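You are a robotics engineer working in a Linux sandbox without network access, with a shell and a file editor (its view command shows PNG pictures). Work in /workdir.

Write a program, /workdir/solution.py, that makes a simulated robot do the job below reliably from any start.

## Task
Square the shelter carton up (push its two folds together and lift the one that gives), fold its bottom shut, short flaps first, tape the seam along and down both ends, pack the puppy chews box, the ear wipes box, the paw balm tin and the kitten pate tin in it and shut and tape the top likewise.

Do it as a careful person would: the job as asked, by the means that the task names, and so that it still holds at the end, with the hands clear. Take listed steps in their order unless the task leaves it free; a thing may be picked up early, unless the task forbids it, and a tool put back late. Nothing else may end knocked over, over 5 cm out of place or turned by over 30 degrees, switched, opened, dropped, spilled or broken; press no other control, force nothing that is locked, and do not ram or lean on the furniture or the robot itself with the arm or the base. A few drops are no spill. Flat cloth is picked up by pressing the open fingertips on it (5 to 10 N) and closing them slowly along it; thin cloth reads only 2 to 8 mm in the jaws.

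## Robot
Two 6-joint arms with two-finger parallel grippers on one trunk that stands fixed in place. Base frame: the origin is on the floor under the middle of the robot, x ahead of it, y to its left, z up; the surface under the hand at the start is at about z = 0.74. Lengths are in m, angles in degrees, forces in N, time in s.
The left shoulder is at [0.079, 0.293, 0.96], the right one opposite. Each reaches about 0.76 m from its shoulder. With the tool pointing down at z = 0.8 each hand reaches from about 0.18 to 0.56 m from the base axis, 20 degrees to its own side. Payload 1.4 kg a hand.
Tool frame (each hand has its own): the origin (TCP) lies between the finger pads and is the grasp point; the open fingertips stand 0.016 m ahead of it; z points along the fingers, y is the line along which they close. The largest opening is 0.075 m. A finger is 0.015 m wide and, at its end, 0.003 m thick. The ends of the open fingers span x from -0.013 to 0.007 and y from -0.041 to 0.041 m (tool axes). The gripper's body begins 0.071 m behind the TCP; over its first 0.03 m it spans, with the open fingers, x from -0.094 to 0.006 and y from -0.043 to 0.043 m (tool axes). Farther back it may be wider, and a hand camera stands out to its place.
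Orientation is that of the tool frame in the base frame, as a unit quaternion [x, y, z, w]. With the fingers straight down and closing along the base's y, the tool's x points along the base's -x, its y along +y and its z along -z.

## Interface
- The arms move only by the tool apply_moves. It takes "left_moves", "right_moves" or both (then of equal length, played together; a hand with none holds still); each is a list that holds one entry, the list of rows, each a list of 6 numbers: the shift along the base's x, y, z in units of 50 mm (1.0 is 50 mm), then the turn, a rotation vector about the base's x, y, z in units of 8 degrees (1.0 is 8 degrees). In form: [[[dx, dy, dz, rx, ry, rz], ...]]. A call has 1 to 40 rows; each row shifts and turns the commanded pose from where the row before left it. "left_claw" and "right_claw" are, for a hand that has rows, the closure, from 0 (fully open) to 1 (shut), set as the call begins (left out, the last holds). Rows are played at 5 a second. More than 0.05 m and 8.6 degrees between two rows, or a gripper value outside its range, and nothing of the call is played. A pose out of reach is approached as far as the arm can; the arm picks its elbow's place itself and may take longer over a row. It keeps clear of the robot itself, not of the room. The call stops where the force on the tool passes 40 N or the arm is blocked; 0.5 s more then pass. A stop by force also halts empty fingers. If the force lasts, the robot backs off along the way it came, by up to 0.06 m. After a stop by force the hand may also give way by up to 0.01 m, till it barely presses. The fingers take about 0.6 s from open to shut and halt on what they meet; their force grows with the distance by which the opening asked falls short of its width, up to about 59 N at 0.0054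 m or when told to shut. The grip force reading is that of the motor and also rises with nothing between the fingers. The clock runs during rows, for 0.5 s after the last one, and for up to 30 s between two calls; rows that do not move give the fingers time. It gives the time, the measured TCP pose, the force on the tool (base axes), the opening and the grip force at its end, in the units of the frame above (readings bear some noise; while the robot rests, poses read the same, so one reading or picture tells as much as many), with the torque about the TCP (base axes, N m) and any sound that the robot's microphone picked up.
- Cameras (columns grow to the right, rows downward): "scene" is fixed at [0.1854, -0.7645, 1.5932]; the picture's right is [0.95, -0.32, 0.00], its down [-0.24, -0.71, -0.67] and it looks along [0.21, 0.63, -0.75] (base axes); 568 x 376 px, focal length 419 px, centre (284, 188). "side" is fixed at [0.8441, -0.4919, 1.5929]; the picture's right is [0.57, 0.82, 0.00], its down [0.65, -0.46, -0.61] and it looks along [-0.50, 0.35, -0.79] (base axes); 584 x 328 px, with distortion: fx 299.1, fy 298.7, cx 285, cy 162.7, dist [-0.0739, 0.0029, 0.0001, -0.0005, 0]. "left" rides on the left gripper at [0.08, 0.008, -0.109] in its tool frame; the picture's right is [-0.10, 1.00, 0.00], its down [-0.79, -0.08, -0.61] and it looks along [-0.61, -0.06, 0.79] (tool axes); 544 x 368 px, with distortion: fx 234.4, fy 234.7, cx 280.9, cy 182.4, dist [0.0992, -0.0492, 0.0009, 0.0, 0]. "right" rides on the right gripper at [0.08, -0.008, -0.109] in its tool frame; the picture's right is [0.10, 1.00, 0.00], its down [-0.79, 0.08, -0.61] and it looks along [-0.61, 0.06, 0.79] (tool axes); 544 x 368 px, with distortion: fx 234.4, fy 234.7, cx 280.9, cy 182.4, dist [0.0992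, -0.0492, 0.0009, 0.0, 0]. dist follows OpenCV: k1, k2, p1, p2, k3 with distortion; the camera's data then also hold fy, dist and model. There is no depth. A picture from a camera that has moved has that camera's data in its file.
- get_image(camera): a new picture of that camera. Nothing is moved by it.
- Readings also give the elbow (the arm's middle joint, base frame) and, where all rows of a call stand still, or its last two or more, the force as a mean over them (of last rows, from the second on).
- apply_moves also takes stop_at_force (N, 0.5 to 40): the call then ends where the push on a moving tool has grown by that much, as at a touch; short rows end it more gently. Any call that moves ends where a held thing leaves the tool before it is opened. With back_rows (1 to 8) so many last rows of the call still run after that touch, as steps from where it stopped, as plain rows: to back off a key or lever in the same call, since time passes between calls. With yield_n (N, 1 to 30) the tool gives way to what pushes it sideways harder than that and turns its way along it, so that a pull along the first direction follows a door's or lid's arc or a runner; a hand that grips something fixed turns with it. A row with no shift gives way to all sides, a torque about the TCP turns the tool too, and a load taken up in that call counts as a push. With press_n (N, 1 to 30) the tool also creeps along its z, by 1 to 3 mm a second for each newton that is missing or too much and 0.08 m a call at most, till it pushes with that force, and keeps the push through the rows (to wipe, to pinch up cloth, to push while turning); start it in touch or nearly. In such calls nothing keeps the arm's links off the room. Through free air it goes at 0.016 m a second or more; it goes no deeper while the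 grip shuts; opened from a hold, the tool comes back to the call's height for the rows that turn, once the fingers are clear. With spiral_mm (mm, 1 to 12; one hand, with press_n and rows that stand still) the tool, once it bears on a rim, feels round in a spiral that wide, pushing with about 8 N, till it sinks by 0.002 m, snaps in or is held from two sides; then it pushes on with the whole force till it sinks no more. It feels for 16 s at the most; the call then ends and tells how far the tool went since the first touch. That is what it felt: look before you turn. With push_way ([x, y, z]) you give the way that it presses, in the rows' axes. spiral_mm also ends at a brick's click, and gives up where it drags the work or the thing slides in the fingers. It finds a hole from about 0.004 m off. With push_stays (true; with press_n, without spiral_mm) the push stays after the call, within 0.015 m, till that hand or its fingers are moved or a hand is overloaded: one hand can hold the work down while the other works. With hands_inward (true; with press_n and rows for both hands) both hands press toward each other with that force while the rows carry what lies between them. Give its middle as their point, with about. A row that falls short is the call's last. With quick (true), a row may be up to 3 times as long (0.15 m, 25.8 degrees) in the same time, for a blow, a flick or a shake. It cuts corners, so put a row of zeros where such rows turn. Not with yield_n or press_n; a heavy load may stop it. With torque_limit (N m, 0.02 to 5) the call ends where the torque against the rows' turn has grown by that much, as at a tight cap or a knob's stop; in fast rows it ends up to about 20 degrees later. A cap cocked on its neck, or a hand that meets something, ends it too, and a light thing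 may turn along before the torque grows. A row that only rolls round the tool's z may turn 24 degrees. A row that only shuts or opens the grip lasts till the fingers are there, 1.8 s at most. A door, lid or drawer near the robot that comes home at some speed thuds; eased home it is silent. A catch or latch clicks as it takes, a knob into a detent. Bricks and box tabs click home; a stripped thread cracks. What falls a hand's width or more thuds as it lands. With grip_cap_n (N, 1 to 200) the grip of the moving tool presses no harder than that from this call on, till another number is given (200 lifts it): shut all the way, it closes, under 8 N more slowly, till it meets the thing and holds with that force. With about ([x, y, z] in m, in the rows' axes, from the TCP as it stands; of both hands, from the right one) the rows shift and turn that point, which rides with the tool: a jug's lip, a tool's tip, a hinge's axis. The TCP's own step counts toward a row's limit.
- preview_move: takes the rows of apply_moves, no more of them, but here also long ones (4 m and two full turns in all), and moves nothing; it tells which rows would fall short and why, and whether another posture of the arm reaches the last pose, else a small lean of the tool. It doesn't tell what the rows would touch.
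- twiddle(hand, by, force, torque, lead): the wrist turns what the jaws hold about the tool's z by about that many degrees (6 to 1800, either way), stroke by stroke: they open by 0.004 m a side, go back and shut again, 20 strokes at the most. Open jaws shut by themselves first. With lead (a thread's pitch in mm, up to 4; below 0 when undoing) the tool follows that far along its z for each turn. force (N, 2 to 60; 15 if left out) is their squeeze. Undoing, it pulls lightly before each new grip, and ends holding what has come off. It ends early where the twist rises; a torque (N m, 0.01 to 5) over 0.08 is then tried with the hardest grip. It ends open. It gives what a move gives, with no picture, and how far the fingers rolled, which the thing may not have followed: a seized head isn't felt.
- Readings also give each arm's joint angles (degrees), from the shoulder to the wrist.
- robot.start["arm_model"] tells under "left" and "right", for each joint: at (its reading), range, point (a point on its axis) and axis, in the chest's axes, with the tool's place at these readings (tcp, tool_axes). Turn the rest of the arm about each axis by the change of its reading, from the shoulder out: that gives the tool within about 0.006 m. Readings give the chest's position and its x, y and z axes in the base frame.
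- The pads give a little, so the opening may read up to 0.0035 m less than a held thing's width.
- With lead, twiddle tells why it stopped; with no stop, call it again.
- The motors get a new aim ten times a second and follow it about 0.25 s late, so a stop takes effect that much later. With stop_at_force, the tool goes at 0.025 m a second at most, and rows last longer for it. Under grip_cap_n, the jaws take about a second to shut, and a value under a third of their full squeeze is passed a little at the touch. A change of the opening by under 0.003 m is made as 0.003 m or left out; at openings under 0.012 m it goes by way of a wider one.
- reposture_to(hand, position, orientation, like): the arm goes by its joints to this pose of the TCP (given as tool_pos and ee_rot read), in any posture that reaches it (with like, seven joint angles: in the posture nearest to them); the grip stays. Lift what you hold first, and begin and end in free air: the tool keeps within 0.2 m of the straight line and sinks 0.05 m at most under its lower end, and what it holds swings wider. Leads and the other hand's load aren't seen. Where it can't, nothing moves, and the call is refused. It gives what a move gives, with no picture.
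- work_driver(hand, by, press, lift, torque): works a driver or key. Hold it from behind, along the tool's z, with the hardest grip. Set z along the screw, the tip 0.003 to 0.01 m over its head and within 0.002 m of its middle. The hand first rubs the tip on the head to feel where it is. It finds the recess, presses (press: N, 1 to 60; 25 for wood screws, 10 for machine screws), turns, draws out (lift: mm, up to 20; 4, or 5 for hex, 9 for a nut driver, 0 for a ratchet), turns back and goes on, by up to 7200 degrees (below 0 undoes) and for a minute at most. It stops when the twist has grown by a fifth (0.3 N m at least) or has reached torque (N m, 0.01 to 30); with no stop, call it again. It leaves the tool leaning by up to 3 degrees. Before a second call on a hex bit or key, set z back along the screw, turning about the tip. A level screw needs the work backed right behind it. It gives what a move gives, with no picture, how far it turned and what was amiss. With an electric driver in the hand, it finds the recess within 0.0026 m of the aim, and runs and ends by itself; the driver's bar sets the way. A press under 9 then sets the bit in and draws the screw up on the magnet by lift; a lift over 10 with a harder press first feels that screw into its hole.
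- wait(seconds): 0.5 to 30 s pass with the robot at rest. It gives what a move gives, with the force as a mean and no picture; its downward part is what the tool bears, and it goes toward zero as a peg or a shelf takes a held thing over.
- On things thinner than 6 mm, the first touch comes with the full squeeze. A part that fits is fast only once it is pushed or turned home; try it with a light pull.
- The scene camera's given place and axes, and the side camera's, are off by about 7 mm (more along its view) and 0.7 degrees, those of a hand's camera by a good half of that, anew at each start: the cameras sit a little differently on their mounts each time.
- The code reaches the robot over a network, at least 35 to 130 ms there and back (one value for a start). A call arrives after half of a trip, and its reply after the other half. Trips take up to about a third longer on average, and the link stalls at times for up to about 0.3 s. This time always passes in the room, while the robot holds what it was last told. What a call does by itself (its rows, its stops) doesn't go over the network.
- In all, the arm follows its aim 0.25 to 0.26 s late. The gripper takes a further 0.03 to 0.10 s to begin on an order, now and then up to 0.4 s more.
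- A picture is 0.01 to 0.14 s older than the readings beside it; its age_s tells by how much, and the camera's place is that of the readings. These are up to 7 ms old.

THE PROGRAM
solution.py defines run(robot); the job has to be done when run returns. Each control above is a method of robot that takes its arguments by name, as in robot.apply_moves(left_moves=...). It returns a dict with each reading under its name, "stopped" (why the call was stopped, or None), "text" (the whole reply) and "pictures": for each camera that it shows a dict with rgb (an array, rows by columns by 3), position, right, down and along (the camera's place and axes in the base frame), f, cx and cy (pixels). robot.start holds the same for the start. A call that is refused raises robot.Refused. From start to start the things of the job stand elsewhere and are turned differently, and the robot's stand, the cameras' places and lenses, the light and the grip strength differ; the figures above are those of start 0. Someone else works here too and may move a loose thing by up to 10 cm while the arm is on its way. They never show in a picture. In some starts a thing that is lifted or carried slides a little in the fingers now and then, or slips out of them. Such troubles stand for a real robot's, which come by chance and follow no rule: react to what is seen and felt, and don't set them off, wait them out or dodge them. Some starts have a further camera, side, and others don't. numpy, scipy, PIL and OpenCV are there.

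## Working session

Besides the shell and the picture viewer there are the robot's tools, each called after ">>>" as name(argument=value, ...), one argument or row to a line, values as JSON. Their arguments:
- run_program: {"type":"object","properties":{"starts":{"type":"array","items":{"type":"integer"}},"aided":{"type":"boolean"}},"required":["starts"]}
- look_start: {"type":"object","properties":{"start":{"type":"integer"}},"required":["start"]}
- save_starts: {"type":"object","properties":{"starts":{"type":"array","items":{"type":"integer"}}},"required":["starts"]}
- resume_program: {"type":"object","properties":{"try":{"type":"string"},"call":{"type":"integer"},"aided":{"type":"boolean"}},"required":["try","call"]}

Start 0 reads:
clock: 0.0
left_tool_pos: [0.3589, 0.166, 0.9521]
left_ee_rot: [0.002, 1.0, 0.002, 0.001]
left_contact_force: [-0.2, -0.2, 0.9]
left_ft_torque: [0.03, 0.0, 0.01]
left_gripper_width: 0.0749
left_grip_force: 0.2
left_joint angles: [21.5, 21.4, 0.0, 85.4, 73.2, 90.2, 21.3]
left_elbow: [0.1681, 0.2571, 1.2061]
right_tool_pos: [0.3497, -0.1825, 0.9519]
right_ee_rot: [-0.002, 1.0, 0.003, 0.0]
right_contact_force: [-0.4, 0.1, -0.2]
right_ft_torque: [0.0, -0.01, 0.01]
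right_gripper_width: 0.0749
right_grip_force: 0.1
right_joint angles: [19.3, 18.1, 0.0, 89.9, 71.9, 89.7, 19.1]
right_elbow: [0.156, -0.266, 1.2111]
chest position: [0.0, -0.0002, 0.96]
chest axes: [[1.0, 0.0, 0.0], [0.0, 1.0, 0.0], [0.0, 0.0, 1.0]]
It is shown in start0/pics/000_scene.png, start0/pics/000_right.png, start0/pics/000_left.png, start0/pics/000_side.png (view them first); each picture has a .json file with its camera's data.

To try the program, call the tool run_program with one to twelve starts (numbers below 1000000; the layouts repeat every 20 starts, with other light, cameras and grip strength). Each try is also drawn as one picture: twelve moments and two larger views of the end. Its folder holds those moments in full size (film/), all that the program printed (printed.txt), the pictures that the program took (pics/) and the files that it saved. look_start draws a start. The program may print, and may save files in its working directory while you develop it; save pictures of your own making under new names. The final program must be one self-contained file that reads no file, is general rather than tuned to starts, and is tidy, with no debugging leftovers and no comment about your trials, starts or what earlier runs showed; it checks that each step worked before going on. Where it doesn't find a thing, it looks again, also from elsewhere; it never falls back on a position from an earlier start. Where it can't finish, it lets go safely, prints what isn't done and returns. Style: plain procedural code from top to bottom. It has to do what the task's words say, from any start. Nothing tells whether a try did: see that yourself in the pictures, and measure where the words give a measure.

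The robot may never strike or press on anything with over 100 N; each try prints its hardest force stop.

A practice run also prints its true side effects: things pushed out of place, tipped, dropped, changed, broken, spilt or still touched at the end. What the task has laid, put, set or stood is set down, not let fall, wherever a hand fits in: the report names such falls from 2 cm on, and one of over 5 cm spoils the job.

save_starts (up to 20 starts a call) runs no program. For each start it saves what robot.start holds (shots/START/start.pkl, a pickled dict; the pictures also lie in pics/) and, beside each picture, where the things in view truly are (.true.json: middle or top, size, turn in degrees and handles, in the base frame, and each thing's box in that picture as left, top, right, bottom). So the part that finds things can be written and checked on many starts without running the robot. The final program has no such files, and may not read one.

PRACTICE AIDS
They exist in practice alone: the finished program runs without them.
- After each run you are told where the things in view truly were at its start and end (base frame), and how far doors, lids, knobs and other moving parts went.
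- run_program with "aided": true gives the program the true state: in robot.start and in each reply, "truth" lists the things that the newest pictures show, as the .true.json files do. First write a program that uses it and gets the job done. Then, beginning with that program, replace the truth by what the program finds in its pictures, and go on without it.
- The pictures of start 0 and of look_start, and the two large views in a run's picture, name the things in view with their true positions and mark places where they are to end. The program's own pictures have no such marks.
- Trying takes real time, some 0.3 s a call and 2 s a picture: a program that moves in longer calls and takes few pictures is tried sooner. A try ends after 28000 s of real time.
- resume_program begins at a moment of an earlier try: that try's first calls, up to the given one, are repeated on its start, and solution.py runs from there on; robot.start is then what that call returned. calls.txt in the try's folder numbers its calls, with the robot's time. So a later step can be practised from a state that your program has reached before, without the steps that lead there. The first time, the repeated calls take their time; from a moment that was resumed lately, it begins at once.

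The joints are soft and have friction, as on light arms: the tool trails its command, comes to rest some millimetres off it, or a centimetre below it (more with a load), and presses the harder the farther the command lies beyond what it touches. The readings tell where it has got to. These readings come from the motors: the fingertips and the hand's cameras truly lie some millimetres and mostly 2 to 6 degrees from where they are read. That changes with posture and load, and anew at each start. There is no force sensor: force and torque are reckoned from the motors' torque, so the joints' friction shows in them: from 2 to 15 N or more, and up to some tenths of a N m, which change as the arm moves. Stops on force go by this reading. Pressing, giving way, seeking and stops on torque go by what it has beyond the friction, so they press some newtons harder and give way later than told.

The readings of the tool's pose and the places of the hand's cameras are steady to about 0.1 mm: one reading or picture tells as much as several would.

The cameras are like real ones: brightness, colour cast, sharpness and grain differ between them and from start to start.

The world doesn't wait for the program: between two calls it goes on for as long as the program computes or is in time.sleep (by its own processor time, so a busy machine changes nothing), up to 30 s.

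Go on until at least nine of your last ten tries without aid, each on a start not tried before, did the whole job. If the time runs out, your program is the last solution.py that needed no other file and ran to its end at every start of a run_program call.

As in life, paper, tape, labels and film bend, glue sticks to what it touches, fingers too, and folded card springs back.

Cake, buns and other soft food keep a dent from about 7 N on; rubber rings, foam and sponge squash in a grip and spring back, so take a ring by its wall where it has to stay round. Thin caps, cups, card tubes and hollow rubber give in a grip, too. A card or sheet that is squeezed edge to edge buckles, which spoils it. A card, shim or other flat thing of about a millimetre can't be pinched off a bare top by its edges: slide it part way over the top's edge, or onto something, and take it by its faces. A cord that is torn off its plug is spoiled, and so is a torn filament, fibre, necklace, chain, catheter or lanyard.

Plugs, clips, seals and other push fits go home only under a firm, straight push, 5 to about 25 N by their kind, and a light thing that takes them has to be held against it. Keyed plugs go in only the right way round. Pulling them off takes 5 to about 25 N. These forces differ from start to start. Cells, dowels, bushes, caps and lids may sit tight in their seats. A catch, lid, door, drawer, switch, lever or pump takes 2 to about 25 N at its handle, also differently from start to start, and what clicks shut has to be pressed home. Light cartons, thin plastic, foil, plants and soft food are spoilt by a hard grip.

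```bash
cd /workdir; ls -laR . | head -50; nproc; free -g; python3 -c "import numpy, scipy, cv2, PIL; print(numpy.__version__, scipy.__version__, cv2.__version__, PIL.__version__)"; for f in start0/pics/*.json; do echo $f; cat $f; echo; done
```

```text
.:
total 16
drwxr-xr-x  4 agent agent 4096 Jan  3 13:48 .
drwxr-xr-x 22 root  root  4096 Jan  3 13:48 ..
drwxr-xr-x  2 agent agent 4096 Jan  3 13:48 pics
drwxr-xr-x  3 agent agent 4096 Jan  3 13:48 start0

./pics:
total 8
drwxr-xr-x 2 agent agent 4096 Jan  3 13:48 .
drwxr-xr-x 4 agent agent 4096 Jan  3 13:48 ..

./start0:
total 12
drwxr-xr-x 3 agent agent 4096 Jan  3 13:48 .
drwxr-xr-x 4 agent agent 4096 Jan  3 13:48 ..
drwxr-xr-x 2 agent agent 4096 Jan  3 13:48 pics

./start0/pics:
total 1280
drwxr-xr-x 2 agent agent   4096 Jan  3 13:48 .
drwxr-xr-x 3 agent agent   4096 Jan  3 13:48 ..
-rw-r--r-- 1 agent agent    273 Jan  1  1970 000_left.json
-rw-r--r-- 1 agent agent 287257 Jan  1  1970 000_left.png
-rw-r--r-- 1 agent agent    274 Jan  1  1970 000_right.json
-rw-r--r-- 1 agent agent 261114 Jan  1  1970 000_right.png
-rw-r--r-- 1 agent agent    196 Jan  1  1970 000_scene.json
-rw-r--r-- 1 agent agent 381395 Jan  1  1970 000_scene.png
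-rw-r--r-- 1 agent agent    277 Jan  1  1970 000_side.json
-rw-r--r-- 1 agent agent 346636 Jan  1  1970 000_side.png
2
               total        used        free      shared  buff/cache   available
Mem:               3           0           3           0           0           3
Swap:              0           0           0
2.3.5 1.16.1 4.12.0 12.3.0
start0/pics/000_left.json
{"position": [0.2772, 0.1736, 1.0605], "right": [0.0996, 0.995, 0.0029], "down": [0.7855, -0.0804, 0.6135], "along": [0.6107, -0.0589, -0.7897], "f": 234.4, "cx": 280.9, "cy": 182.4, "fy": 234.7, "dist": [0.0992, -0.0492, 0.0009, 0.0, 0], "model": "radial", "age_s": 0.015}
start0/pics/000_right.json
{"position": [0.2685, -0.1906, 1.0611], "right": [-0.1019, 0.9948, 0.0048], "down": [0.7861, 0.0776, 0.6132], "along": [0.6097, 0.0662, -0.7899], "f": 234.4, "cx": 280.9, "cy": 182.4, "fy": 234.7, "dist": [0.0992, -0.0492, 0.0009, 0.0, 0], "model": "radial", "age_s": 0.022}
start0/pics/000_scene.json
{"position": [0.1854, -0.7645, 1.5932], "right": [0.9484, -0.3171, 0.0], "down": [-0.2367, -0.708, -0.6654], "along": [0.211, 0.631, -0.7465], "f": 419.2, "cx": 284.0, "cy": 188.0, "age_s": 0.099}
start0/pics/000_side.json
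{"position": [0.8441, -0.4919, 1.5929], "right": [0.5744, 0.8186, 0.0], "down": [0.6494, -0.4557, -0.6088], "along": [-0.4984, 0.3497, -0.7933], "f": 299.1, "cx": 285.0, "cy": 162.7, "fy": 298.7, "dist": [-0.0739, 0.0029, 0.0001, -0.0005, 0], "model": "radial", "age_s": 0.071}
```

View /workdir/start0/pics/000_scene.png

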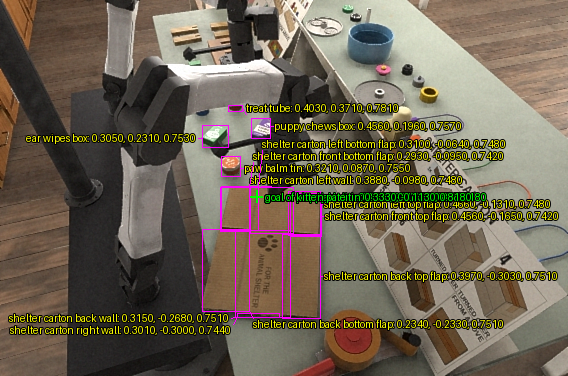

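View /workdir/start0/pics/000_side.png

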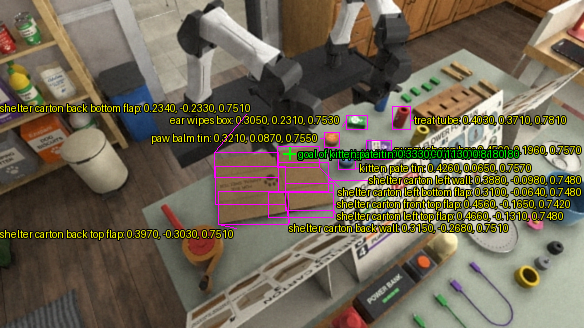

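View /workdir/start0/pics/000_left.png

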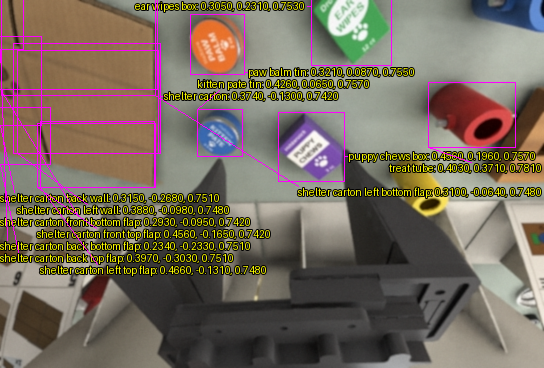

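View /workdir/start0/pics/000_right.png

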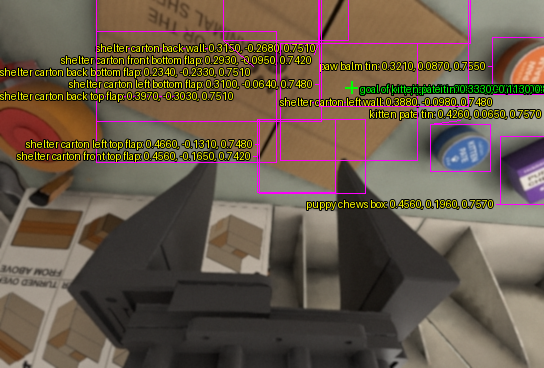

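>>> save_starts(
  starts=[0,1,2,3,4,5,6,7,8,9,10,11,12,13,14,15,16,17,18,19],
)

```text
shots/0: start.pkl, pics/000_scene.true.json, pics/000_right.true.json, pics/000_left.true.json, pics/000_side.true.json
shots/1: start.pkl, pics/000_scene.true.json, pics/000_right.true.json, pics/000_left.true.json, pics/000_side.true.json
shots/2: start.pkl, pics/000_scene.true.json, pics/000_right.true.json, pics/000_left.true.json, pics/000_side.true.json
shots/3: start.pkl, pics/000_scene.true.json, pics/000_right.true.json, pics/000_left.true.json, pics/000_side.true.json
shots/4: start.pkl, pics/000_scene.true.json, pics/000_right.true.json, pics/000_left.true.json, pics/000_side.true.json
shots/5: start.pkl, pics/000_scene.true.json, pics/000_right.true.json, pics/000_left.true.json, pics/000_side.true.json
shots/6: start.pkl, pics/000_scene.true.json, pics/000_right.true.json, pics/000_left.true.json, pics/000_side.true.json
shots/7: start.pkl, pics/000_scene.true.json, pics/000_right.true.json, pics/000_left.true.json, pics/000_side.true.json
shots/8: start.pkl, pics/000_scene.true.json, pics/000_right.true.json, pics/000_left.true.json, pics/000_side.true.json
shots/9: start.pkl, pics/000_scene.true.json, pics/000_right.true.json, pics/000_left.true.json, pics/000_side.true.json
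shots/10: start.pkl, pics/000_scene.true.json, pics/000_right.true.json, pics/000_left.true.json, pics/000_side.true.json
shots/11: start.pkl, pics/000_scene.true.json, pics/000_right.true.json, pics/000_left.true.json, pics/000_side.true.json
shots/12: start.pkl, pics/000_scene.true.json, pics/000_right.true.json, pics/000_left.true.json, pics/000_side.true.json
shots/13: start.pkl, pics/000_scene.true.json, pics/000_right.true.json, pics/000_left.true.json, pics/000_side.true.json
shots/14: start.pkl, pics/000_scene.true.json, pics/000_right.true.json, pics/000_left.true.json, pics/000_side.true.json
shots/15: start.pkl, pics/000_scene.true.json, pics/000_right.true.json, pics/000_left.true.json, pics/000_side.true.json
shots/16: start.pkl, pics/000_scene.true.json, pics/000_right.true.json, pics/000_left.true.json, pics/000_side.true.json
shots/17: start.pkl, pics/000_scene.true.json, pics/000_right.true.json, pics/000_left.true.json, pics/000_side.true.json
shots/18: start.pkl, pics/000_scene.true.json, pics/000_right.true.json, pics/000_left.true.json, pics/000_side.true.json
shots/19: start.pkl, pics/000_scene.true.json, pics/000_right.true.json, pics/000_left.true.json, pics/000_side.true.json
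```

```bash
cd /workdir; ls -R shots/0; python3 -c "
import pickle, json
s=pickle.load(open('shots/0/start.pkl','rb'))
for k,v in s.items():
    if k=='pictures':
        for c,p in v.items(): print(c,{kk:(vv.shape if hasattr(vv,'shape') and vv.ndim>1 else vv) for kk,vv in p.items()})
    else: print(k, v)
"; for c in scene side left right; do echo $c; cat shots/0/pics/000_$c.true.json; echo; done
```

```text
shots/0:
pics
start.pkl

shots/0/pics:
000_left.json
000_left.png
000_left.true.json
000_right.json
000_right.png
000_right.true.json
000_scene.json
000_scene.png
000_scene.true.json
000_side.json
000_side.png
000_side.true.json
stopped None
text clock: 0.0
left_tool_pos: [0.3589, 0.166, 0.9521]
left_ee_rot: [0.002, 1.0, 0.002, 0.001]
left_contact_force: [-0.2, -0.2, 0.9]
left_ft_torque: [0.03, 0.0, 0.01]
left_gripper_width: 0.0749
left_grip_force: 0.2
left_joint angles: [21.5, 21.4, 0.0, 85.4, 73.2, 90.2, 21.3]
left_elbow: [0.1681, 0.2571, 1.2061]
right_tool_pos: [0.3497, -0.1825, 0.9519]
right_ee_rot: [-0.002, 1.0, 0.003, 0.0]
right_contact_force: [-0.4, 0.1, -0.2]
right_ft_torque: [0.0, -0.01, 0.01]
right_gripper_width: 0.0749
right_grip_force: 0.1
right_joint angles: [19.3, 18.1, 0.0, 89.9, 71.9, 89.7, 19.1]
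right_elbow: [0.156, -0.266, 1.2111]
chest position: [0.0, -0.0002, 0.96]
chest axes: [[1.0, 0.0, 0.0], [0.0, 1.0, 0.0], [0.0, 0.0, 1.0]]
clock 0.0
left_tool_pos [0.3589, 0.166, 0.9521]
left_ee_rot [0.002, 1.0, 0.002, 0.001]
left_contact_force [-0.2, -0.2, 0.9]
left_ft_torque [0.03, 0.0, 0.01]
left_gripper_width 0.0749
left_grip_force 0.2
left_joint angles [21.5, 21.4, 0.0, 85.4, 73.2, 90.2, 21.3]
left_elbow [0.1681, 0.2571, 1.2061]
right_tool_pos [0.3497, -0.1825, 0.9519]
right_ee_rot [-0.002, 1.0, 0.003, 0.0]
right_contact_force [-0.4, 0.1, -0.2]
right_ft_torque [0.0, -0.01, 0.01]
right_gripper_width 0.0749
right_grip_force 0.1
right_joint angles [19.3, 18.1, 0.0, 89.9, 71.9, 89.7, 19.1]
right_elbow [0.156, -0.266, 1.2111]
chest position [0.0, -0.0002, 0.96]
chest axes [[1.0, 0.0, 0.0], [0.0, 1.0, 0.0], [0.0, 0.0, 1.0]]
scene {'position': array([ 0.1854, -0.7645,  1.5932]), 'right': array([ 0.9484, -0.3171,  0.    ]), 'down': array([-0.2367, -0.708 , -0.6654]), 'along': array([ 0.211 ,  0.631 , -0.7465]), 'f': 419.2, 'cx': 284.0, 'cy': 188.0, 'age_s': 0.099, 'rgb': (376, 568, 3)}
right {'position': array([ 0.2685, -0.1906,  1.0611]), 'right': array([-0.1019,  0.9948,  0.0048]), 'down': array([0.7861, 0.0776, 0.6132]), 'along': array([ 0.6097,  0.0662, -0.7899]), 'f': 234.4, 'cx': 280.9, 'cy': 182.4, 'fy': 234.7, 'dist': array([ 0.0992, -0.0492,  0.0009,  0.    ,  0.    ]), 'model': 'radial', 'age_s': 0.022, 'rgb': (368, 544, 3)}
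left {'position': array([0.2772, 0.1736, 1.0605]), 'right': array([0.0996, 0.995 , 0.0029]), 'down': array([ 0.7855, -0.0804,  0.6135]), 'along': array([ 0.6107, -0.0589, -0.7897]), 'f': 234.4, 'cx': 280.9, 'cy': 182.4, 'fy': 234.7, 'dist': array([ 0.0992, -0.0492,  0.0009,  0.    ,  0.    ]), 'model': 'radial', 'age_s': 0.015, 'rgb': (368, 544, 3)}
side {'position': array([ 0.8441, -0.4919,  1.5929]), 'right': array([0.5744, 0.8186, 0.    ]), 'down': array([ 0.6494, -0.4557, -0.6088]), 'along': array([-0.4984,  0.3497, -0.7933]), 'f': 299.1, 'cx': 285.0, 'cy': 162.7, 'fy': 298.7, 'dist': array([-0.0739,  0.0029,  0.0001, -0.0005,  0.    ]), 'model': 'radial', 'age_s': 0.071, 'rgb': (328, 584, 3)}
arm_model {'left': {'at': [21.47, 21.37, 0.0, 85.43, 73.19, 90.18, 21.29], 'range': [[-148.0, 173.0], [-88.0, 118.0], [0.0, 0.0], [2.0, 175.0], [-88.0, 88.0], [2.0, 178.0], [-118.0, 118.0]], 'point': [[0.06, 0.3, -0.0409], [0.0786, 0.2927, 0.0], [0.0786, 0.2927, 0.0], [0.1681, 0.2574, 0.2458], [0.4025, 0.1653, 0.2324], [0.4393, 0.1508, 0.1585], [0.4026, 0.1654, 0.1231]], 'axis': [[0.0, 0.0, -1.0], [0.366, 0.9306, 0.0], [0.0, 0.0, 0.0], [0.366, 0.9306, 0.0], [0.366, 0.9306, 0.0], [0.9306, -0.366, 0.0001], [-0.0012, -0.003, 1.0]], 'slides': [False, False, False, False, False, False, False], 'tcp': [0.3588, 0.1659, -0.0079], 'tool_axes': [[-1.0, 0.0031, -0.0012], [0.0031, 1.0, 0.003], [0.0012, 0.003, -1.0]]}, 'right': {'at': [19.29, 18.06, 0.0, 89.95, 71.87, 89.72, 19.1], 'range': [[-148.0, 173.0], [-88.0, 118.0], [0.0, 0.0], [2.0, 175.0], [-88.0, 88.0], [2.0, 178.0], [-118.0, 118.0]], 'point': [[0.06, -0.3, -0.0409], [0.0789, -0.2934, 0.0], [0.0789, -0.2934, 0.0], [0.1561, -0.2663, 0.251], [0.3935, -0.1832, 0.2323], [0.431, -0.1701, 0.1584], [0.3937, -0.183, 0.123]], 'axis': [[0.0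, 0.0, 1.0], [-0.3304, 0.9438, 0.0], [0.0, 0.0, 0.0], [-0.3304, 0.9438, 0.0], [-0.3304, 0.9438, 0.0], [-0.9438, -0.3304, -0.0021], [0.0004, 0.0052, -1.0]], 'slides': [False, False, False, False, False, False, False], 'tcp': [0.3498, -0.1825, -0.008], 'tool_axes': [[-1.0, -0.0034, -0.0004], [-0.0034, 1.0, 0.0052], [0.0004, 0.0052, -1.0]]}}
scene
{"time_s": 0.0, "things": [{"name": "shelter carton", "centre": [0.374, -0.13, 0.742], "size": [0.22, 0.101, 0.004], "yaw": -113.0, "tilt": 0, "foot_top_z": [0.74, 0.743]}, {"name": "puppy chews box", "centre": [0.456, 0.196, 0.757], "size": [0.055, 0.085, 0.034], "yaw": 136.0, "tilt": 0, "foot_top_z": [0.74, 0.774], "box": [251, 118, 270, 138]}, {"name": "shelter carton inside", "top": [0.333, -0.113, 0.818], "size": [0.208, 0.138], "yaw": -113.0}, {"name": "ear wipes box", "centre": [0.305, 0.231, 0.753], "size": [0.045, 0.07, 0.026], "yaw": 132.0, "tilt": 0, "foot_top_z": [0.74, 0.766], "box": [202, 125, 228, 147]}, {"name": "paw balm tin", "centre": [0.321, 0.087, 0.755], "size": [0.052, 0.052, 0.03], "yaw": -167.0, "tilt": 0, "foot_top_z": [0.74, 0.77], "box": [221, 156, 240, 176]}, {"name": "kitten pate tin", "centre": [0.426, 0.065, 0.757], "size": [0.056, 0.056, 0.034], "yaw": 38.0, "tilt": 0, "foot_top_z": [0.74, 0.774]}, {"name": "shelter carton back wall", "centre": [0.315, -0.268, 0.751], "moves": "turns", "axis": [-0.92, 0.39, 0.0], "pivot": [0.272, -0.369, 0.749], "now": 178.0, "shut_open": [90.0, 0.0], "box": [235, 230, 290, 317]}, {"name": "shelter carton left wall", "centre": [0.388, -0.098, 0.748], "moves": "turns", "axis": [-0.92, 0.39, 0.0], "pivot": [0.359, -0.167, 0.749], "now": 2.0, "shut_open": [90.0, 0.0], "box": [250, 187, 293, 233]}, {"name": "shelter carton front bottom flap", "centre": [0.293, -0.095,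 0.742], "handles": [[0.279, -0.051, 0.742]], "moves": "turns", "axis": [0.39, 0.92, 0.0], "pivot": [0.328, -0.11, 0.742], "now": 0.0, "shut_open": [90.0, 0.0], "box": [220, 187, 249, 231]}, {"name": "shelter carton front top flap", "centre": [0.456, -0.165, 0.742], "handles": [[0.483, -0.177, 0.742]], "moves": "turns", "axis": [-0.39, -0.92, 0.0], "pivot": [0.421, -0.15, 0.742], "now": 0.0, "shut_open": [90.0, 0.0], "box": [290, 193, 321, 236]}, {"name": "shelter carton back bottom flap", "centre": [0.234, -0.233, 0.751], "handles": [[0.192, -0.254, 0.751]], "moves": "turns", "axis": [-0.39, -0.92, 0.0], "pivot": [0.269, -0.248, 0.751], "now": 0.0, "shut_open": [90.0, 0.0], "box": [202, 229, 249, 311]}, {"name": "shelter carton back top flap", "centre": [0.397, -0.303, 0.751], "handles": [[0.424, -0.314, 0.751]], "moves": "turns", "axis": [0.39, 0.92, 0.0], "pivot": [0.362, -0.288, 0.751], "now": 0.0, "shut_open": [90.0, 0.0], "box": [282, 234, 320, 318]}, {"name": "shelter carton left bottom flap", "centre": [0.31, -0.064, 0.748], "handles": [[0.273, -0.075, 0.749]], "moves": "turns", "axis": [-0.39, -0.92, 0.03], "pivot": [0.345, -0.079, 0.748], "now": 0.0, "shut_open": [90.0, 0.0], "box": [221, 186, 258, 230]}, {"name": "shelter carton left top flap", "centre": [0.466, -0.131, 0.748], "handles": [[0.494, -0.143, 0.748]], "moves": "turns", "axis": [0.39, 0.92, -0.03], "pivot": [0.431, -0.116, 0.748], "now": 0.0, "shut_open": [90.0, 0.0], "box": [288, 191, 320, 235]}, {"name": "shelter carton right wall", "centre": [0.301, -0.3, 0.744], "moves": "turns", "axis": [-0.92, 0.39, 0.0], "pivot": [0.331, -0.231, 0.743], "now": 2.0, "shut_open": [90.0, 0.0], "box": [237, 313, 279, 317]}, {"name": "treat tube", "centre": [0.403, 0.371, 0.781], "size": [0.076, 0.046, 0.082], "yaw":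 -85.0, "tilt": 0, "foot_top_z": [0.74, 0.822], "box": [228, 105, 242, 111]}]}
side
{"time_s": 0.0, "things": [{"name": "shelter carton", "centre": [0.374, -0.13, 0.742], "size": [0.22, 0.101, 0.004], "yaw": -113.0, "tilt": 0, "foot_top_z": [0.74, 0.743]}, {"name": "puppy chews box", "centre": [0.456, 0.196, 0.757], "size": [0.055, 0.085, 0.034], "yaw": 136.0, "tilt": 0, "foot_top_z": [0.74, 0.774], "box": [366, 140, 391, 159]}, {"name": "shelter carton inside", "top": [0.333, -0.113, 0.818], "size": [0.208, 0.138], "yaw": -113.0}, {"name": "ear wipes box", "centre": [0.305, 0.231, 0.753], "size": [0.045, 0.07, 0.026], "yaw": 132.0, "tilt": 0, "foot_top_z": [0.74, 0.766], "box": [346, 115, 367, 129]}, {"name": "paw balm tin", "centre": [0.321, 0.087, 0.755], "size": [0.052, 0.052, 0.03], "yaw": -167.0, "tilt": 0, "foot_top_z": [0.74, 0.77], "box": [324, 132, 339, 147]}, {"name": "kitten pate tin", "centre": [0.426, 0.065, 0.757], "size": [0.056, 0.056, 0.034], "yaw": 38.0, "tilt": 0, "foot_top_z": [0.74, 0.774], "box": [338, 151, 355, 169]}, {"name": "shelter carton back wall", "centre": [0.315, -0.268, 0.751], "moves": "turns", "axis": [-0.92, 0.39, 0.0], "pivot": [0.272, -0.369, 0.749], "now": 178.0, "shut_open": [90.0, 0.0], "box": [215, 166, 285, 204]}, {"name": "shelter carton left wall", "centre": [0.388, -0.098, 0.748], "moves": "turns", "axis": [-0.92, 0.39, 0.0], "pivot": [0.359, -0.167, 0.749], "now": 2.0, "shut_open": [90.0, 0.0], "box": [278, 162, 328, 191]}, {"name": "shelter carton front bottom flap", "centre": [0.293, -0.095, 0.742], "handles": [[0.279, -0.051, 0.742]], "moves": "turns", "axis": [0.39, 0.92, 0.0], "pivot": [0.328, -0.11, 0.742], "now": 0.0, "shut_open": [90.0, 0.0]}, {"name": "shelter carton front top flap", "centre": [0.456, -0.165, 0.742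], "handles": [[0.483, -0.177, 0.742]], "moves": "turns", "axis": [-0.39, -0.92, 0.0], "pivot": [0.421, -0.15, 0.742], "now": 0.0, "shut_open": [90.0, 0.0], "box": [268, 192, 333, 217]}, {"name": "shelter carton back bottom flap", "centre": [0.234, -0.233, 0.751], "handles": [[0.192, -0.254, 0.751]], "moves": "turns", "axis": [-0.39, -0.92, 0.0], "pivot": [0.269, -0.248, 0.751], "now": 0.0, "shut_open": [90.0, 0.0], "box": [214, 152, 278, 177]}, {"name": "shelter carton back top flap", "centre": [0.397, -0.303, 0.751], "handles": [[0.424, -0.314, 0.751]], "moves": "turns", "axis": [0.39, 0.92, 0.0], "pivot": [0.362, -0.288, 0.751], "now": 0.0, "shut_open": [90.0, 0.0], "box": [218, 191, 288, 224]}, {"name": "shelter carton left bottom flap", "centre": [0.31, -0.064, 0.748], "handles": [[0.273, -0.075, 0.749]], "moves": "turns", "axis": [-0.39, -0.92, 0.03], "pivot": [0.345, -0.079, 0.748], "now": 0.0, "shut_open": [90.0, 0.0], "box": [277, 146, 319, 167]}, {"name": "shelter carton left top flap", "centre": [0.466, -0.131, 0.748], "handles": [[0.494, -0.143, 0.748]], "moves": "turns", "axis": [0.39, 0.92, -0.03], "pivot": [0.431, -0.116, 0.748], "now": 0.0, "shut_open": [90.0, 0.0], "box": [285, 183, 333, 210]}, {"name": "shelter carton right wall", "centre": [0.301, -0.3, 0.744], "moves": "turns", "axis": [-0.92, 0.39, 0.0], "pivot": [0.331, -0.231, 0.743], "now": 2.0, "shut_open": [90.0, 0.0]}, {"name": "treat tube", "centre": [0.403, 0.371, 0.781], "size": [0.076, 0.046, 0.082], "yaw": -85.0, "tilt": 0, "foot_top_z": [0.74, 0.822], "box": [392, 106, 410, 129]}]}
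left
{"time_s": 0.0, "things": [{"name": "shelter carton", "centre": [0.374, -0.13, 0.742], "size": [0.22, 0.101, 0.004], "yaw": -113.0, "tilt": 0, "foot_top_z": [0.74, 0.743], "box": [13, 43, 160, 153]}, {"name": "puppy chews box", "centre": [0.456, 0.196, 0.757], "size": [0.055, 0.085, 0.034], "yaw": 136.0, "tilt": 0, "foot_top_z": [0.74, 0.774], "box": [278, 112, 344, 181]}, {"name": "shelter carton inside", "top": [0.333, -0.113, 0.818], "size": [0.208, 0.138], "yaw": -113.0}, {"name": "ear wipes box", "centre": [0.305, 0.231, 0.753], "size": [0.045, 0.07, 0.026], "yaw": 132.0, "tilt": 0, "foot_top_z": [0.74, 0.766], "box": [311, -20, 391, 65]}, {"name": "paw balm tin", "centre": [0.321, 0.087, 0.755], "size": [0.052, 0.052, 0.03], "yaw": -167.0, "tilt": 0, "foot_top_z": [0.74, 0.77], "box": [190, 14, 244, 74]}, {"name": "kitten pate tin", "centre": [0.426, 0.065, 0.757], "size": [0.056, 0.056, 0.034], "yaw": 38.0, "tilt": 0, "foot_top_z": [0.74, 0.774], "box": [197, 109, 242, 156]}, {"name": "shelter carton back wall", "centre": [0.315, -0.268, 0.751], "moves": "turns", "axis": [-0.92, 0.39, 0.0], "pivot": [0.272, -0.369, 0.749], "now": 178.0, "shut_open": [90.0, 0.0], "box": [-13, 36, 41, 125]}, {"name": "shelter carton left wall", "centre": [0.388, -0.098, 0.748], "moves": "turns", "axis": [-0.92, 0.39, 0.0], "pivot": [0.359, -0.167, 0.749], "now": 2.0, "shut_open": [90.0, 0.0], "box": [17, 50, 158, 153]}, {"name": "shelter carton front bottom flap", "centre": [0.293, -0.095, 0.742], "handles": [[0.279, -0.051, 0.742]], "moves": "turns", "axis": [0.39, 0.92, 0.0], "pivot": [0.328, -0.11, 0.742], "now": 0.0, "shut_open": [90.0, 0.0], "box": [-1, -20, 157, 89]}, {"name": "shelter carton front top flap", "centre": [0.456, -0.165, 0.742], "handles": [[0.483, -0.177, 0.742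]], "moves": "turns", "axis": [-0.39, -0.92, 0.0], "pivot": [0.421, -0.15, 0.742], "now": 0.0, "shut_open": [90.0, 0.0], "box": [37, 123, 155, 187]}, {"name": "shelter carton back bottom flap", "centre": [0.234, -0.233, 0.751], "handles": [[0.192, -0.254, 0.751]], "moves": "turns", "axis": [-0.39, -0.92, 0.0], "pivot": [0.269, -0.248, 0.751], "now": 0.0, "shut_open": [90.0, 0.0], "box": [-8, -13, 23, 49]}, {"name": "shelter carton back top flap", "centre": [0.397, -0.303, 0.751], "handles": [[0.424, -0.314, 0.751]], "moves": "turns", "axis": [0.39, 0.92, 0.0], "pivot": [0.362, -0.288, 0.751], "now": 0.0, "shut_open": [90.0, 0.0], "box": [-14, 107, 50, 164]}, {"name": "shelter carton left bottom flap", "centre": [0.31, -0.064, 0.748], "handles": [[0.273, -0.075, 0.749]], "moves": "turns", "axis": [-0.39, -0.92, 0.03], "pivot": [0.345, -0.079, 0.748], "now": 0.0, "shut_open": [90.0, 0.0], "box": [1, -20, 155, 95]}, {"name": "shelter carton left top flap", "centre": [0.466, -0.131, 0.748], "handles": [[0.494, -0.143, 0.748]], "moves": "turns", "axis": [0.39, 0.92, -0.03], "pivot": [0.431, -0.116, 0.748], "now": 0.0, "shut_open": [90.0, 0.0], "box": [40, 121, 154, 187]}, {"name": "shelter carton right wall", "centre": [0.301, -0.3, 0.744], "moves": "turns", "axis": [-0.92, 0.39, 0.0], "pivot": [0.331, -0.231, 0.743], "now": 2.0, "shut_open": [90.0, 0.0]}, {"name": "treat tube", "centre": [0.403, 0.371, 0.781], "size": [0.076, 0.046, 0.082], "yaw": -85.0, "tilt": 0, "foot_top_z": [0.74, 0.822], "box": [428, 82, 515, 147]}]}
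right
{"time_s": 0.0, "things": [{"name": "shelter carton", "centre": [0.374, -0.13, 0.742], "size": [0.22, 0.101, 0.004], "yaw": -113.0, "tilt": 0, "foot_top_z": [0.74, 0.743]}, {"name": "puppy chews box", "centre": [0.456, 0.196, 0.757], "size": [0.055, 0.085, 0.034], "yaw": 136.0, "tilt": 0, "foot_top_z": [0.74, 0.774], "box": [500, 136, 572, 204]}, {"name": "shelter carton inside", "top": [0.333, -0.113, 0.818], "size": [0.208, 0.138], "yaw": -113.0}, {"name": "ear wipes box", "centre": [0.305, 0.231, 0.753], "size": [0.045, 0.07, 0.026], "yaw": 132.0, "tilt": 0, "foot_top_z": [0.74, 0.766]}, {"name": "paw balm tin", "centre": [0.321, 0.087, 0.755], "size": [0.052, 0.052, 0.03], "yaw": -167.0, "tilt": 0, "foot_top_z": [0.74, 0.77], "box": [492, 37, 564, 94]}, {"name": "kitten pate tin", "centre": [0.426, 0.065, 0.757], "size": [0.056, 0.056, 0.034], "yaw": 38.0, "tilt": 0, "foot_top_z": [0.74, 0.774], "box": [430, 124, 490, 171]}, {"name": "shelter carton back wall", "centre": [0.315, -0.268, 0.751], "moves": "turns", "axis": [-0.92, 0.39, 0.0], "pivot": [0.272, -0.369, 0.749], "now": 178.0, "shut_open": [90.0, 0.0], "box": [96, -20, 321, 121]}, {"name": "shelter carton left wall", "centre": [0.388, -0.098, 0.748], "moves": "turns", "axis": [-0.92, 0.39, 0.0], "pivot": [0.359, -0.167, 0.749], "now": 2.0, "shut_open": [90.0, 0.0], "box": [280, 43, 417, 160]}, {"name": "shelter carton front bottom flap", "centre": [0.293, -0.095, 0.742], "handles": [[0.279, -0.051, 0.742]], "moves": "turns", "axis": [0.39, 0.92, 0.0], "pivot": [0.328, -0.11, 0.742], "now": 0.0, "shut_open": [90.0, 0.0], "box": [318, -20, 470, 43]}, {"name": "shelter carton front top flap", "centre": [0.456, -0.165, 0.742], "handles": [[0.483, -0.177, 0.742]], "moves": "turns", "axis": [-0.39, -0.92, 0.0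], "pivot": [0.421, -0.15, 0.742], "now": 0.0, "shut_open": [90.0, 0.0], "box": [257, 119, 335, 192]}, {"name": "shelter carton back bottom flap", "centre": [0.234, -0.233, 0.751], "handles": [[0.192, -0.254, 0.751]], "moves": "turns", "axis": [-0.39, -0.92, 0.0], "pivot": [0.269, -0.248, 0.751], "now": 0.0, "shut_open": [90.0, 0.0], "box": [223, -20, 348, 40]}, {"name": "shelter carton back top flap", "centre": [0.397, -0.303, 0.751], "handles": [[0.424, -0.314, 0.751]], "moves": "turns", "axis": [0.39, 0.92, 0.0], "pivot": [0.362, -0.288, 0.751], "now": 0.0, "shut_open": [90.0, 0.0], "box": [96, 31, 276, 162]}, {"name": "shelter carton left bottom flap", "centre": [0.31, -0.064, 0.748], "handles": [[0.273, -0.075, 0.749]], "moves": "turns", "axis": [-0.39, -0.92, 0.03], "pivot": [0.345, -0.079, 0.748], "now": 0.0, "shut_open": [90.0, 0.0], "box": [319, -20, 468, 106]}, {"name": "shelter carton left top flap", "centre": [0.466, -0.131, 0.748], "handles": [[0.494, -0.143, 0.748]], "moves": "turns", "axis": [0.39, 0.92, -0.03], "pivot": [0.431, -0.116, 0.748], "now": 0.0, "shut_open": [90.0, 0.0], "box": [259, 119, 365, 193]}, {"name": "shelter carton right wall", "centre": [0.301, -0.3, 0.744], "moves": "turns", "axis": [-0.92, 0.39, 0.0], "pivot": [0.331, -0.231, 0.743], "now": 2.0, "shut_open": [90.0, 0.0]}, {"name": "treat tube", "centre": [0.403, 0.371, 0.781], "size": [0.076, 0.046, 0.082], "yaw": -85.0, "tilt": 0, "foot_top_z": [0.74, 0.822]}]}
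```

```bash
cd /workdir; mkdir -p tmp; cat > tmp/up.py <<'E'
import sys, cv2
src,dst=sys.argv[1],sys.argv[2]; s=float(sys.argv[3]) if len(sys.argv)>3 else 2.5
im=cv2.imread(src)
if len(sys.argv)>4:
    x0,y0,x1,y1=map(int,sys.argv[4:8]); im=im[y0:y1,x0:x1]
cv2.imwrite(dst,cv2.resize(im,None,fx=s,fy=s,interpolation=cv2.INTER_CUBIC))
E
python3 tmp/up.py shots/0/pics/000_scene.png tmp/a.png 2.6; python3 tmp/up.py shots/0/pics/000_side.png tmp/b.png 2.6;  python3 tmp/up.py shots/0/pics/000_right.png tmp/c.png 2.2
python3 - <<'E'
import json,glob
for s in range(20):
    d={}
    for f in glob.glob(f'/workdir/shots/{s}/pics/*.true.json'):
        for t in json.load(open(f))['things']: d[t['name']]=t
    print(s, len(glob.glob(f'/workdir/shots/{s}/pics/*.true.json')))
    for n,t in d.items():
        if 'moves' not in t: print('   ',n,t.get('centre',t.get('top')),t['size'],t['yaw'])
    print('   ', [ (n.replace('shelter carton ',''),t['now']) for n,t in d.items() if 'moves' in t and 'flap' not in n])
E
```

```text
0 4
    shelter carton [0.374, -0.13, 0.742] [0.22, 0.101, 0.004] -113.0
    puppy chews box [0.456, 0.196, 0.757] [0.055, 0.085, 0.034] 136.0
    shelter carton inside [0.333, -0.113, 0.818] [0.208, 0.138] -113.0
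    ear wipes box [0.305, 0.231, 0.753] [0.045, 0.07, 0.026] 132.0
    paw balm tin [0.321, 0.087, 0.755] [0.052, 0.052, 0.03] -167.0
    kitten pate tin [0.426, 0.065, 0.757] [0.056, 0.056, 0.034] 38.0
    treat tube [0.403, 0.371, 0.781] [0.076, 0.046, 0.082] -85.0
    [('back wall', 178.0), ('left wall', 2.0), ('right wall', 2.0)]
1 4
    shelter carton [0.35, -0.124, 0.742] [0.22, 0.101, 0.004] -125.0
    puppy chews box [0.606, -0.095, 0.757] [0.055, 0.085, 0.034] 137.0
    shelter carton inside [0.313, -0.099, 0.818] [0.208, 0.138] -125.0
    ear wipes box [0.547, 0.02, 0.753] [0.045, 0.07, 0.026] -105.0
    paw balm tin [0.468, 0.097, 0.755] [0.052, 0.052, 0.03] 69.0
    kitten pate tin [0.505, -0.274, 0.757] [0.056, 0.056, 0.034] 88.0
    wiring chart [0.607, -0.393, 0.873] [0.275, 0.193, 0.265] 50.0
    red tape gun [0.135, -0.513, 0.769] [0.307, 0.125, 0.058] -19.0
    [('back wall', 178.0), ('left wall', 2.0)]
2 4
    shelter carton [0.373, -0.189, 0.742] [0.22, 0.101, 0.004] -109.0
    puppy chews box [0.38, 0.032, 0.757] [0.055, 0.085, 0.034] 7.0
    shelter carton inside [0.331, -0.174, 0.818] [0.208, 0.138] -109.0
    ear wipes box [0.297, 0.158, 0.753] [0.045, 0.07, 0.026] -58.0
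    paw balm tin [0.252, 0.057, 0.755] [0.052, 0.052, 0.03] 100.0
    kitten pate tin [0.497, 0.043, 0.757] [0.056, 0.056, 0.034] 0.0
    keeper cap [0.306, 0.428, 0.749] [0.025, 0.043, 0.018] -99.0
    spinner base [0.447, 0.528, 0.756] [0.31, 0.13, 0.033] -92.0
    [('back wall', 178.0), ('left wall', 2.0), ('right wall', 2.0)]
3 4
    shelter carton [0.4, -0.167, 0.742] [0.22, 0.101, 0.004] -94.0
    puppy chews box [0.404, 0.138, 0.757] [0.055, 0.085, 0.034] -15.0
    shelter carton inside [0.356, -0.164, 0.818] [0.208, 0.138] -94.0
    ear wipes box [0.523, -0.012, 0.753] [0.045, 0.07, 0.026] -94.0
    paw balm tin [0.52, 0.178, 0.755] [0.052, 0.052, 0.03] -80.0
    kitten pate tin [0.309, 0.133, 0.757] [0.056, 0.056, 0.034] 27.0
    treat tube [0.336, 0.308, 0.781] [0.076, 0.046, 0.082] -91.0
    keeper cap [0.368, 0.447, 0.749] [0.025, 0.043, 0.018] -101.0
    [('left wall', 2.0), ('back wall', 178.0)]
4 4
    shelter carton [0.431, -0.218, 0.742] [0.22, 0.101, 0.004] -103.0
    puppy chews box [0.358, -0.02, 0.757] [0.055, 0.085, 0.034] -55.0
    shelter carton inside [0.388, -0.208, 0.818] [0.208, 0.138] -103.0
    ear wipes box [0.491, 0.192, 0.753] [0.045, 0.07, 0.026] 89.0
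    paw balm tin [0.407, 0.088, 0.755] [0.052, 0.052, 0.03] -6.0
    kitten pate tin [0.484, 0.015, 0.757] [0.056, 0.056, 0.034] 65.0
    keeper cap [0.429, 0.429, 0.749] [0.025, 0.043, 0.018] -103.0
    treat tube [0.5, 0.276, 0.781] [0.076, 0.046, 0.082] -90.0
    spinner base [0.576, 0.519, 0.756] [0.31, 0.13, 0.033] -96.0
    [('left wall', 2.0), ('back wall', 178.0)]
5 4
    shelter carton [0.391, -0.176, 0.742] [0.22, 0.101, 0.004] -95.0
    puppy chews box [0.329, 0.032, 0.757] [0.055, 0.085, 0.034] 178.0
    shelter carton inside [0.347, -0.172, 0.818] [0.208, 0.138] -95.0
    ear wipes box [0.45, 0.142, 0.753] [0.045, 0.07, 0.026] -89.0
    paw balm tin [0.562, 0.003, 0.755] [0.052, 0.052, 0.03] 87.0
    kitten pate tin [0.532, 0.102, 0.757] [0.056, 0.056, 0.034] 172.0
    keeper cap [0.372, 0.438, 0.749] [0.025, 0.043, 0.018] -102.0
    treat tube [0.337, 0.3, 0.781] [0.076, 0.046, 0.082] -92.0
    [('left wall', 2.0), ('back wall', 178.0)]
6 4
    shelter carton [0.301, -0.112, 0.742] [0.22, 0.101, 0.004] -93.0
    puppy chews box [0.237, 0.051, 0.757] [0.055, 0.085, 0.034] 89.0
    shelter carton inside [0.257, -0.11, 0.818] [0.208, 0.138] -93.0
    ear wipes box [0.4, 0.222, 0.753] [0.045, 0.07, 0.026] -54.0
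    paw balm tin [0.203, 0.237, 0.755] [0.052, 0.052, 0.03] -23.0
    kitten pate tin [0.334, 0.127, 0.757] [0.056, 0.056, 0.034] 6.0
    treat tube [0.246, 0.366, 0.781] [0.076, 0.046, 0.082] -89.0
    [('left wall', 2.0), ('back wall', 178.0)]
7 4
    shelter carton [0.516, -0.138, 0.742] [0.22, 0.101, 0.004] -97.0
    puppy chews box [0.479, 0.075, 0.757] [0.055, 0.085, 0.034] -114.0
    shelter carton inside [0.472, -0.133, 0.818] [0.208, 0.138] -97.0
    ear wipes box [0.486, 0.164, 0.753] [0.045, 0.07, 0.026] -105.0
    paw balm tin [0.602, 0.156, 0.755] [0.052, 0.052, 0.03] -83.0
    kitten pate tin [0.584, 0.04, 0.757] [0.056, 0.056, 0.034] 65.0
    treat tube [0.49, 0.347, 0.781] [0.076, 0.046, 0.082] -90.0
    keeper cap [0.519, 0.486, 0.749] [0.025, 0.043, 0.018] -100.0
    [('left wall', 2.0), ('back wall', 178.0)]
8 4
    shelter carton [0.333, -0.142, 0.742] [0.22, 0.101, 0.004] -89.0
    puppy chews box [0.199, 0.058, 0.757] [0.055, 0.085, 0.034] 163.0
    shelter carton inside [0.288, -0.143, 0.818] [0.208, 0.138] -89.0
    ear wipes box [0.359, 0.176, 0.753] [0.045, 0.07, 0.026] 116.0
    paw balm tin [0.311, 0.051, 0.755] [0.052, 0.052, 0.03] -9.0
    kitten pate tin [0.407, 0.045, 0.757] [0.056, 0.056, 0.034] -16.0
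    treat tube [0.212, 0.355, 0.781] [0.076, 0.046, 0.082] -85.0
    [('back wall', 178.0), ('left wall', 2.0)]
9 4
    puppy chews box [0.471, 0.225, 0.757] [0.055, 0.085, 0.034] 22.0
    shelter carton inside [0.461, -0.051, 0.818] [0.208, 0.138] -108.0
    ear wipes box [0.618, 0.245, 0.753] [0.045, 0.07, 0.026] 81.0
    paw balm tin [0.383, 0.169, 0.755] [0.052, 0.052, 0.03] -66.0
    kitten pate tin [0.621, 0.147, 0.757] [0.056, 0.056, 0.034] -138.0
    treat tube [0.381, 0.375, 0.781] [0.076, 0.046, 0.082] -83.0
    [('back wall', 178.0), ('left wall', 2.0), ('right wall', 2.0)]
10 4
    shelter carton [0.384, -0.157, 0.742] [0.22, 0.101, 0.004] -81.0
    puppy chews box [0.389, 0.061, 0.757] [0.055, 0.085, 0.034] 21.0
    shelter carton inside [0.34, -0.164, 0.818] [0.208, 0.138] -81.0
    ear wipes box [0.523, 0.121, 0.753] [0.045, 0.07, 0.026] 15.0
    paw balm tin [0.397, 0.189, 0.755] [0.052, 0.052, 0.03] -70.0
    kitten pate tin [0.554, -0.003, 0.757] [0.056, 0.056, 0.034] -165.0
    treat tube [0.43, 0.318, 0.781] [0.076, 0.046, 0.082] -84.0
    keeper cap [0.342, 0.463, 0.749] [0.025, 0.043, 0.018] -97.0
    [('left wall', 2.0), ('back wall', 178.0)]
11 4
    shelter carton [0.423, -0.143, 0.742] [0.22, 0.101, 0.004] -91.0
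    puppy chews box [0.387, 0.04, 0.757] [0.055, 0.085, 0.034] -53.0
    shelter carton inside [0.379, -0.142, 0.818] [0.208, 0.138] -91.0
    ear wipes box [0.555, 0.145, 0.753] [0.045, 0.07, 0.026] 108.0
    paw balm tin [0.421, 0.171, 0.755] [0.052, 0.052, 0.03] 9.0
    kitten pate tin [0.517, 0.038, 0.757] [0.056, 0.056, 0.034] -133.0
    [('back wall', 178.0), ('right wall', 2.0), ('left wall', 2.0)]
12 4
    shelter carton [0.483, -0.15, 0.742] [0.22, 0.101, 0.004] -98.0
    puppy chews box [0.399, 0.021, 0.757] [0.055, 0.085, 0.034] -103.0
    shelter carton inside [0.439, -0.143, 0.818] [0.208, 0.138] -98.0
    ear wipes box [0.539, 0.104, 0.753] [0.045, 0.07, 0.026] 135.0
    paw balm tin [0.563, 0.212, 0.755] [0.052, 0.052, 0.03] 3.0
    kitten pate tin [0.629, 0.002, 0.757] [0.056, 0.056, 0.034] 51.0
    keeper cap [0.494, 0.476, 0.749] [0.025, 0.043, 0.018] -101.0
    treat tube [0.571, 0.325, 0.781] [0.076, 0.046, 0.082] -88.0
    spinner base [0.638, 0.571, 0.756] [0.31, 0.13, 0.033] -94.0
    [('left wall', 2.0), ('back wall', 178.0)]
13 4
    shelter carton [0.405, -0.136, 0.742] [0.22, 0.101, 0.004] -86.0
    puppy chews box [0.353, 0.031, 0.757] [0.055, 0.085, 0.034] -100.0
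    shelter carton inside [0.361, -0.139, 0.818] [0.208, 0.138] -86.0
    ear wipes box [0.434, 0.219, 0.753] [0.045, 0.07, 0.026] -98.0
    paw balm tin [0.369, 0.136, 0.755] [0.052, 0.052, 0.03] 14.0
    kitten pate tin [0.464, 0.13, 0.757] [0.056, 0.056, 0.034] -68.0
    keeper cap [0.291, 0.468, 0.749] [0.025, 0.043, 0.018] -93.0
    treat tube [0.388, 0.329, 0.781] [0.076, 0.046, 0.082] -80.0
    [('left wall', 2.0), ('back wall', 178.0)]
14 4
    shelter carton [0.397, -0.105, 0.742] [0.22, 0.101, 0.004] -80.0
    puppy chews box [0.446, 0.09, 0.757] [0.055, 0.085, 0.034] 119.0
    shelter carton inside [0.354, -0.113, 0.818] [0.208, 0.138] -80.0
    ear wipes box [0.577, 0.186, 0.753] [0.045, 0.07, 0.026] -6.0
    paw balm tin [0.317, 0.159, 0.755] [0.052, 0.052, 0.03] 174.0
    kitten pate tin [0.437, 0.245, 0.757] [0.056, 0.056, 0.034] 30.0
    treat tube [0.326, 0.371, 0.781] [0.076, 0.046, 0.082] -80.0
    keeper cap [0.332, 0.513, 0.749] [0.025, 0.043, 0.018] -90.0
    [('left wall', 2.0), ('back wall', 178.0), ('right wall', 2.0)]
15 4
    shelter carton [0.409, -0.147, 0.742] [0.22, 0.101, 0.004] -88.0
    puppy chews box [0.287, 0.169, 0.757] [0.055, 0.085, 0.034] -158.0
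    shelter carton inside [0.365, -0.148, 0.818] [0.208, 0.138] -88.0
    ear wipes box [0.516, 0.163, 0.753] [0.045, 0.07, 0.026] -35.0
    paw balm tin [0.499, 0.043, 0.755] [0.052, 0.052, 0.03] 37.0
    kitten pate tin [0.392, 0.021, 0.757] [0.056, 0.056, 0.034] 95.0
    treat tube [0.302, 0.325, 0.781] [0.076, 0.046, 0.082] -88.0
    [('left wall', 2.0), ('back wall', 178.0)]
16 4
    shelter carton [0.421, -0.128, 0.742] [0.22, 0.101, 0.004] -71.0
    puppy chews box [0.363, 0.118, 0.757] [0.055, 0.085, 0.034] -179.0
    shelter carton inside [0.379, -0.142, 0.818] [0.208, 0.138] -71.0
    ear wipes box [0.416, 0.223, 0.753] [0.045, 0.07, 0.026] -166.0
    paw balm tin [0.503, 0.268, 0.755] [0.052, 0.052, 0.03] -110.0
    kitten pate tin [0.55, 0.102, 0.757] [0.056, 0.056, 0.034] 112.0
    treat tube [0.447, 0.376, 0.781] [0.076, 0.046, 0.082] -79.0
    [('left wall', 2.0), ('back wall', 178.0)]
17 4
    shelter carton [0.472, -0.051, 0.742] [0.22, 0.101, 0.004] -85.0
    puppy chews box [0.444, 0.123, 0.757] [0.055, 0.085, 0.034] -167.0
    shelter carton inside [0.428, -0.055, 0.818] [0.208, 0.138] -85.0
    ear wipes box [0.48, 0.302, 0.753] [0.045, 0.07, 0.026] -33.0
    paw balm tin [0.608, 0.119, 0.755] [0.052, 0.052, 0.03] -97.0
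    kitten pate tin [0.347, 0.239, 0.757] [0.056, 0.056, 0.034] -154.0
    treat tube [0.559, 0.403, 0.781] [0.076, 0.046, 0.082] -93.0
    [('left wall', 2.0), ('back wall', 178.0)]
18 4
    puppy chews box [0.49, 0.182, 0.757] [0.055, 0.085, 0.034] 55.0
    shelter carton inside [0.436, -0.147, 0.818] [0.208, 0.138] -126.0
    ear wipes box [0.34, 0.042, 0.753] [0.045, 0.07, 0.026] 151.0
    paw balm tin [0.506, 0.022, 0.755] [0.052, 0.052, 0.03] 160.0
    kitten pate tin [0.339, 0.143, 0.757] [0.056, 0.056, 0.034] -67.0
    keeper cap [0.378, 0.457, 0.749] [0.025, 0.043, 0.018] -97.0
    treat tube [0.465, 0.312, 0.781] [0.076, 0.046, 0.082] -84.0
    spinner base [0.516, 0.562, 0.756] [0.31, 0.13, 0.033] -90.0
    [('back wall', 178.0), ('left wall', 2.0), ('right wall', 2.0)]
19 4
    shelter carton [0.331, -0.218, 0.742] [0.22, 0.101, 0.004] -82.0
    puppy chews box [0.287, 0.02, 0.757] [0.055, 0.085, 0.034] -150.0
    shelter carton inside [0.287, -0.224, 0.818] [0.208, 0.138] -82.0
    ear wipes box [0.409, 0.184, 0.753] [0.045, 0.07, 0.026] 84.0
    paw balm tin [0.391, 0.096, 0.755] [0.052, 0.052, 0.03] -149.0
    kitten pate tin [0.466, -0.004, 0.757] [0.056, 0.056, 0.034] 49.0
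    keeper cap [0.276, 0.43, 0.749] [0.025, 0.043, 0.018] -96.0
    treat tube [0.477, 0.27, 0.781] [0.076, 0.046, 0.082] -97.0
    spinner base [0.41, 0.538, 0.756] [0.31, 0.13, 0.033] -89.0
    [('left wall', 2.0)]
```

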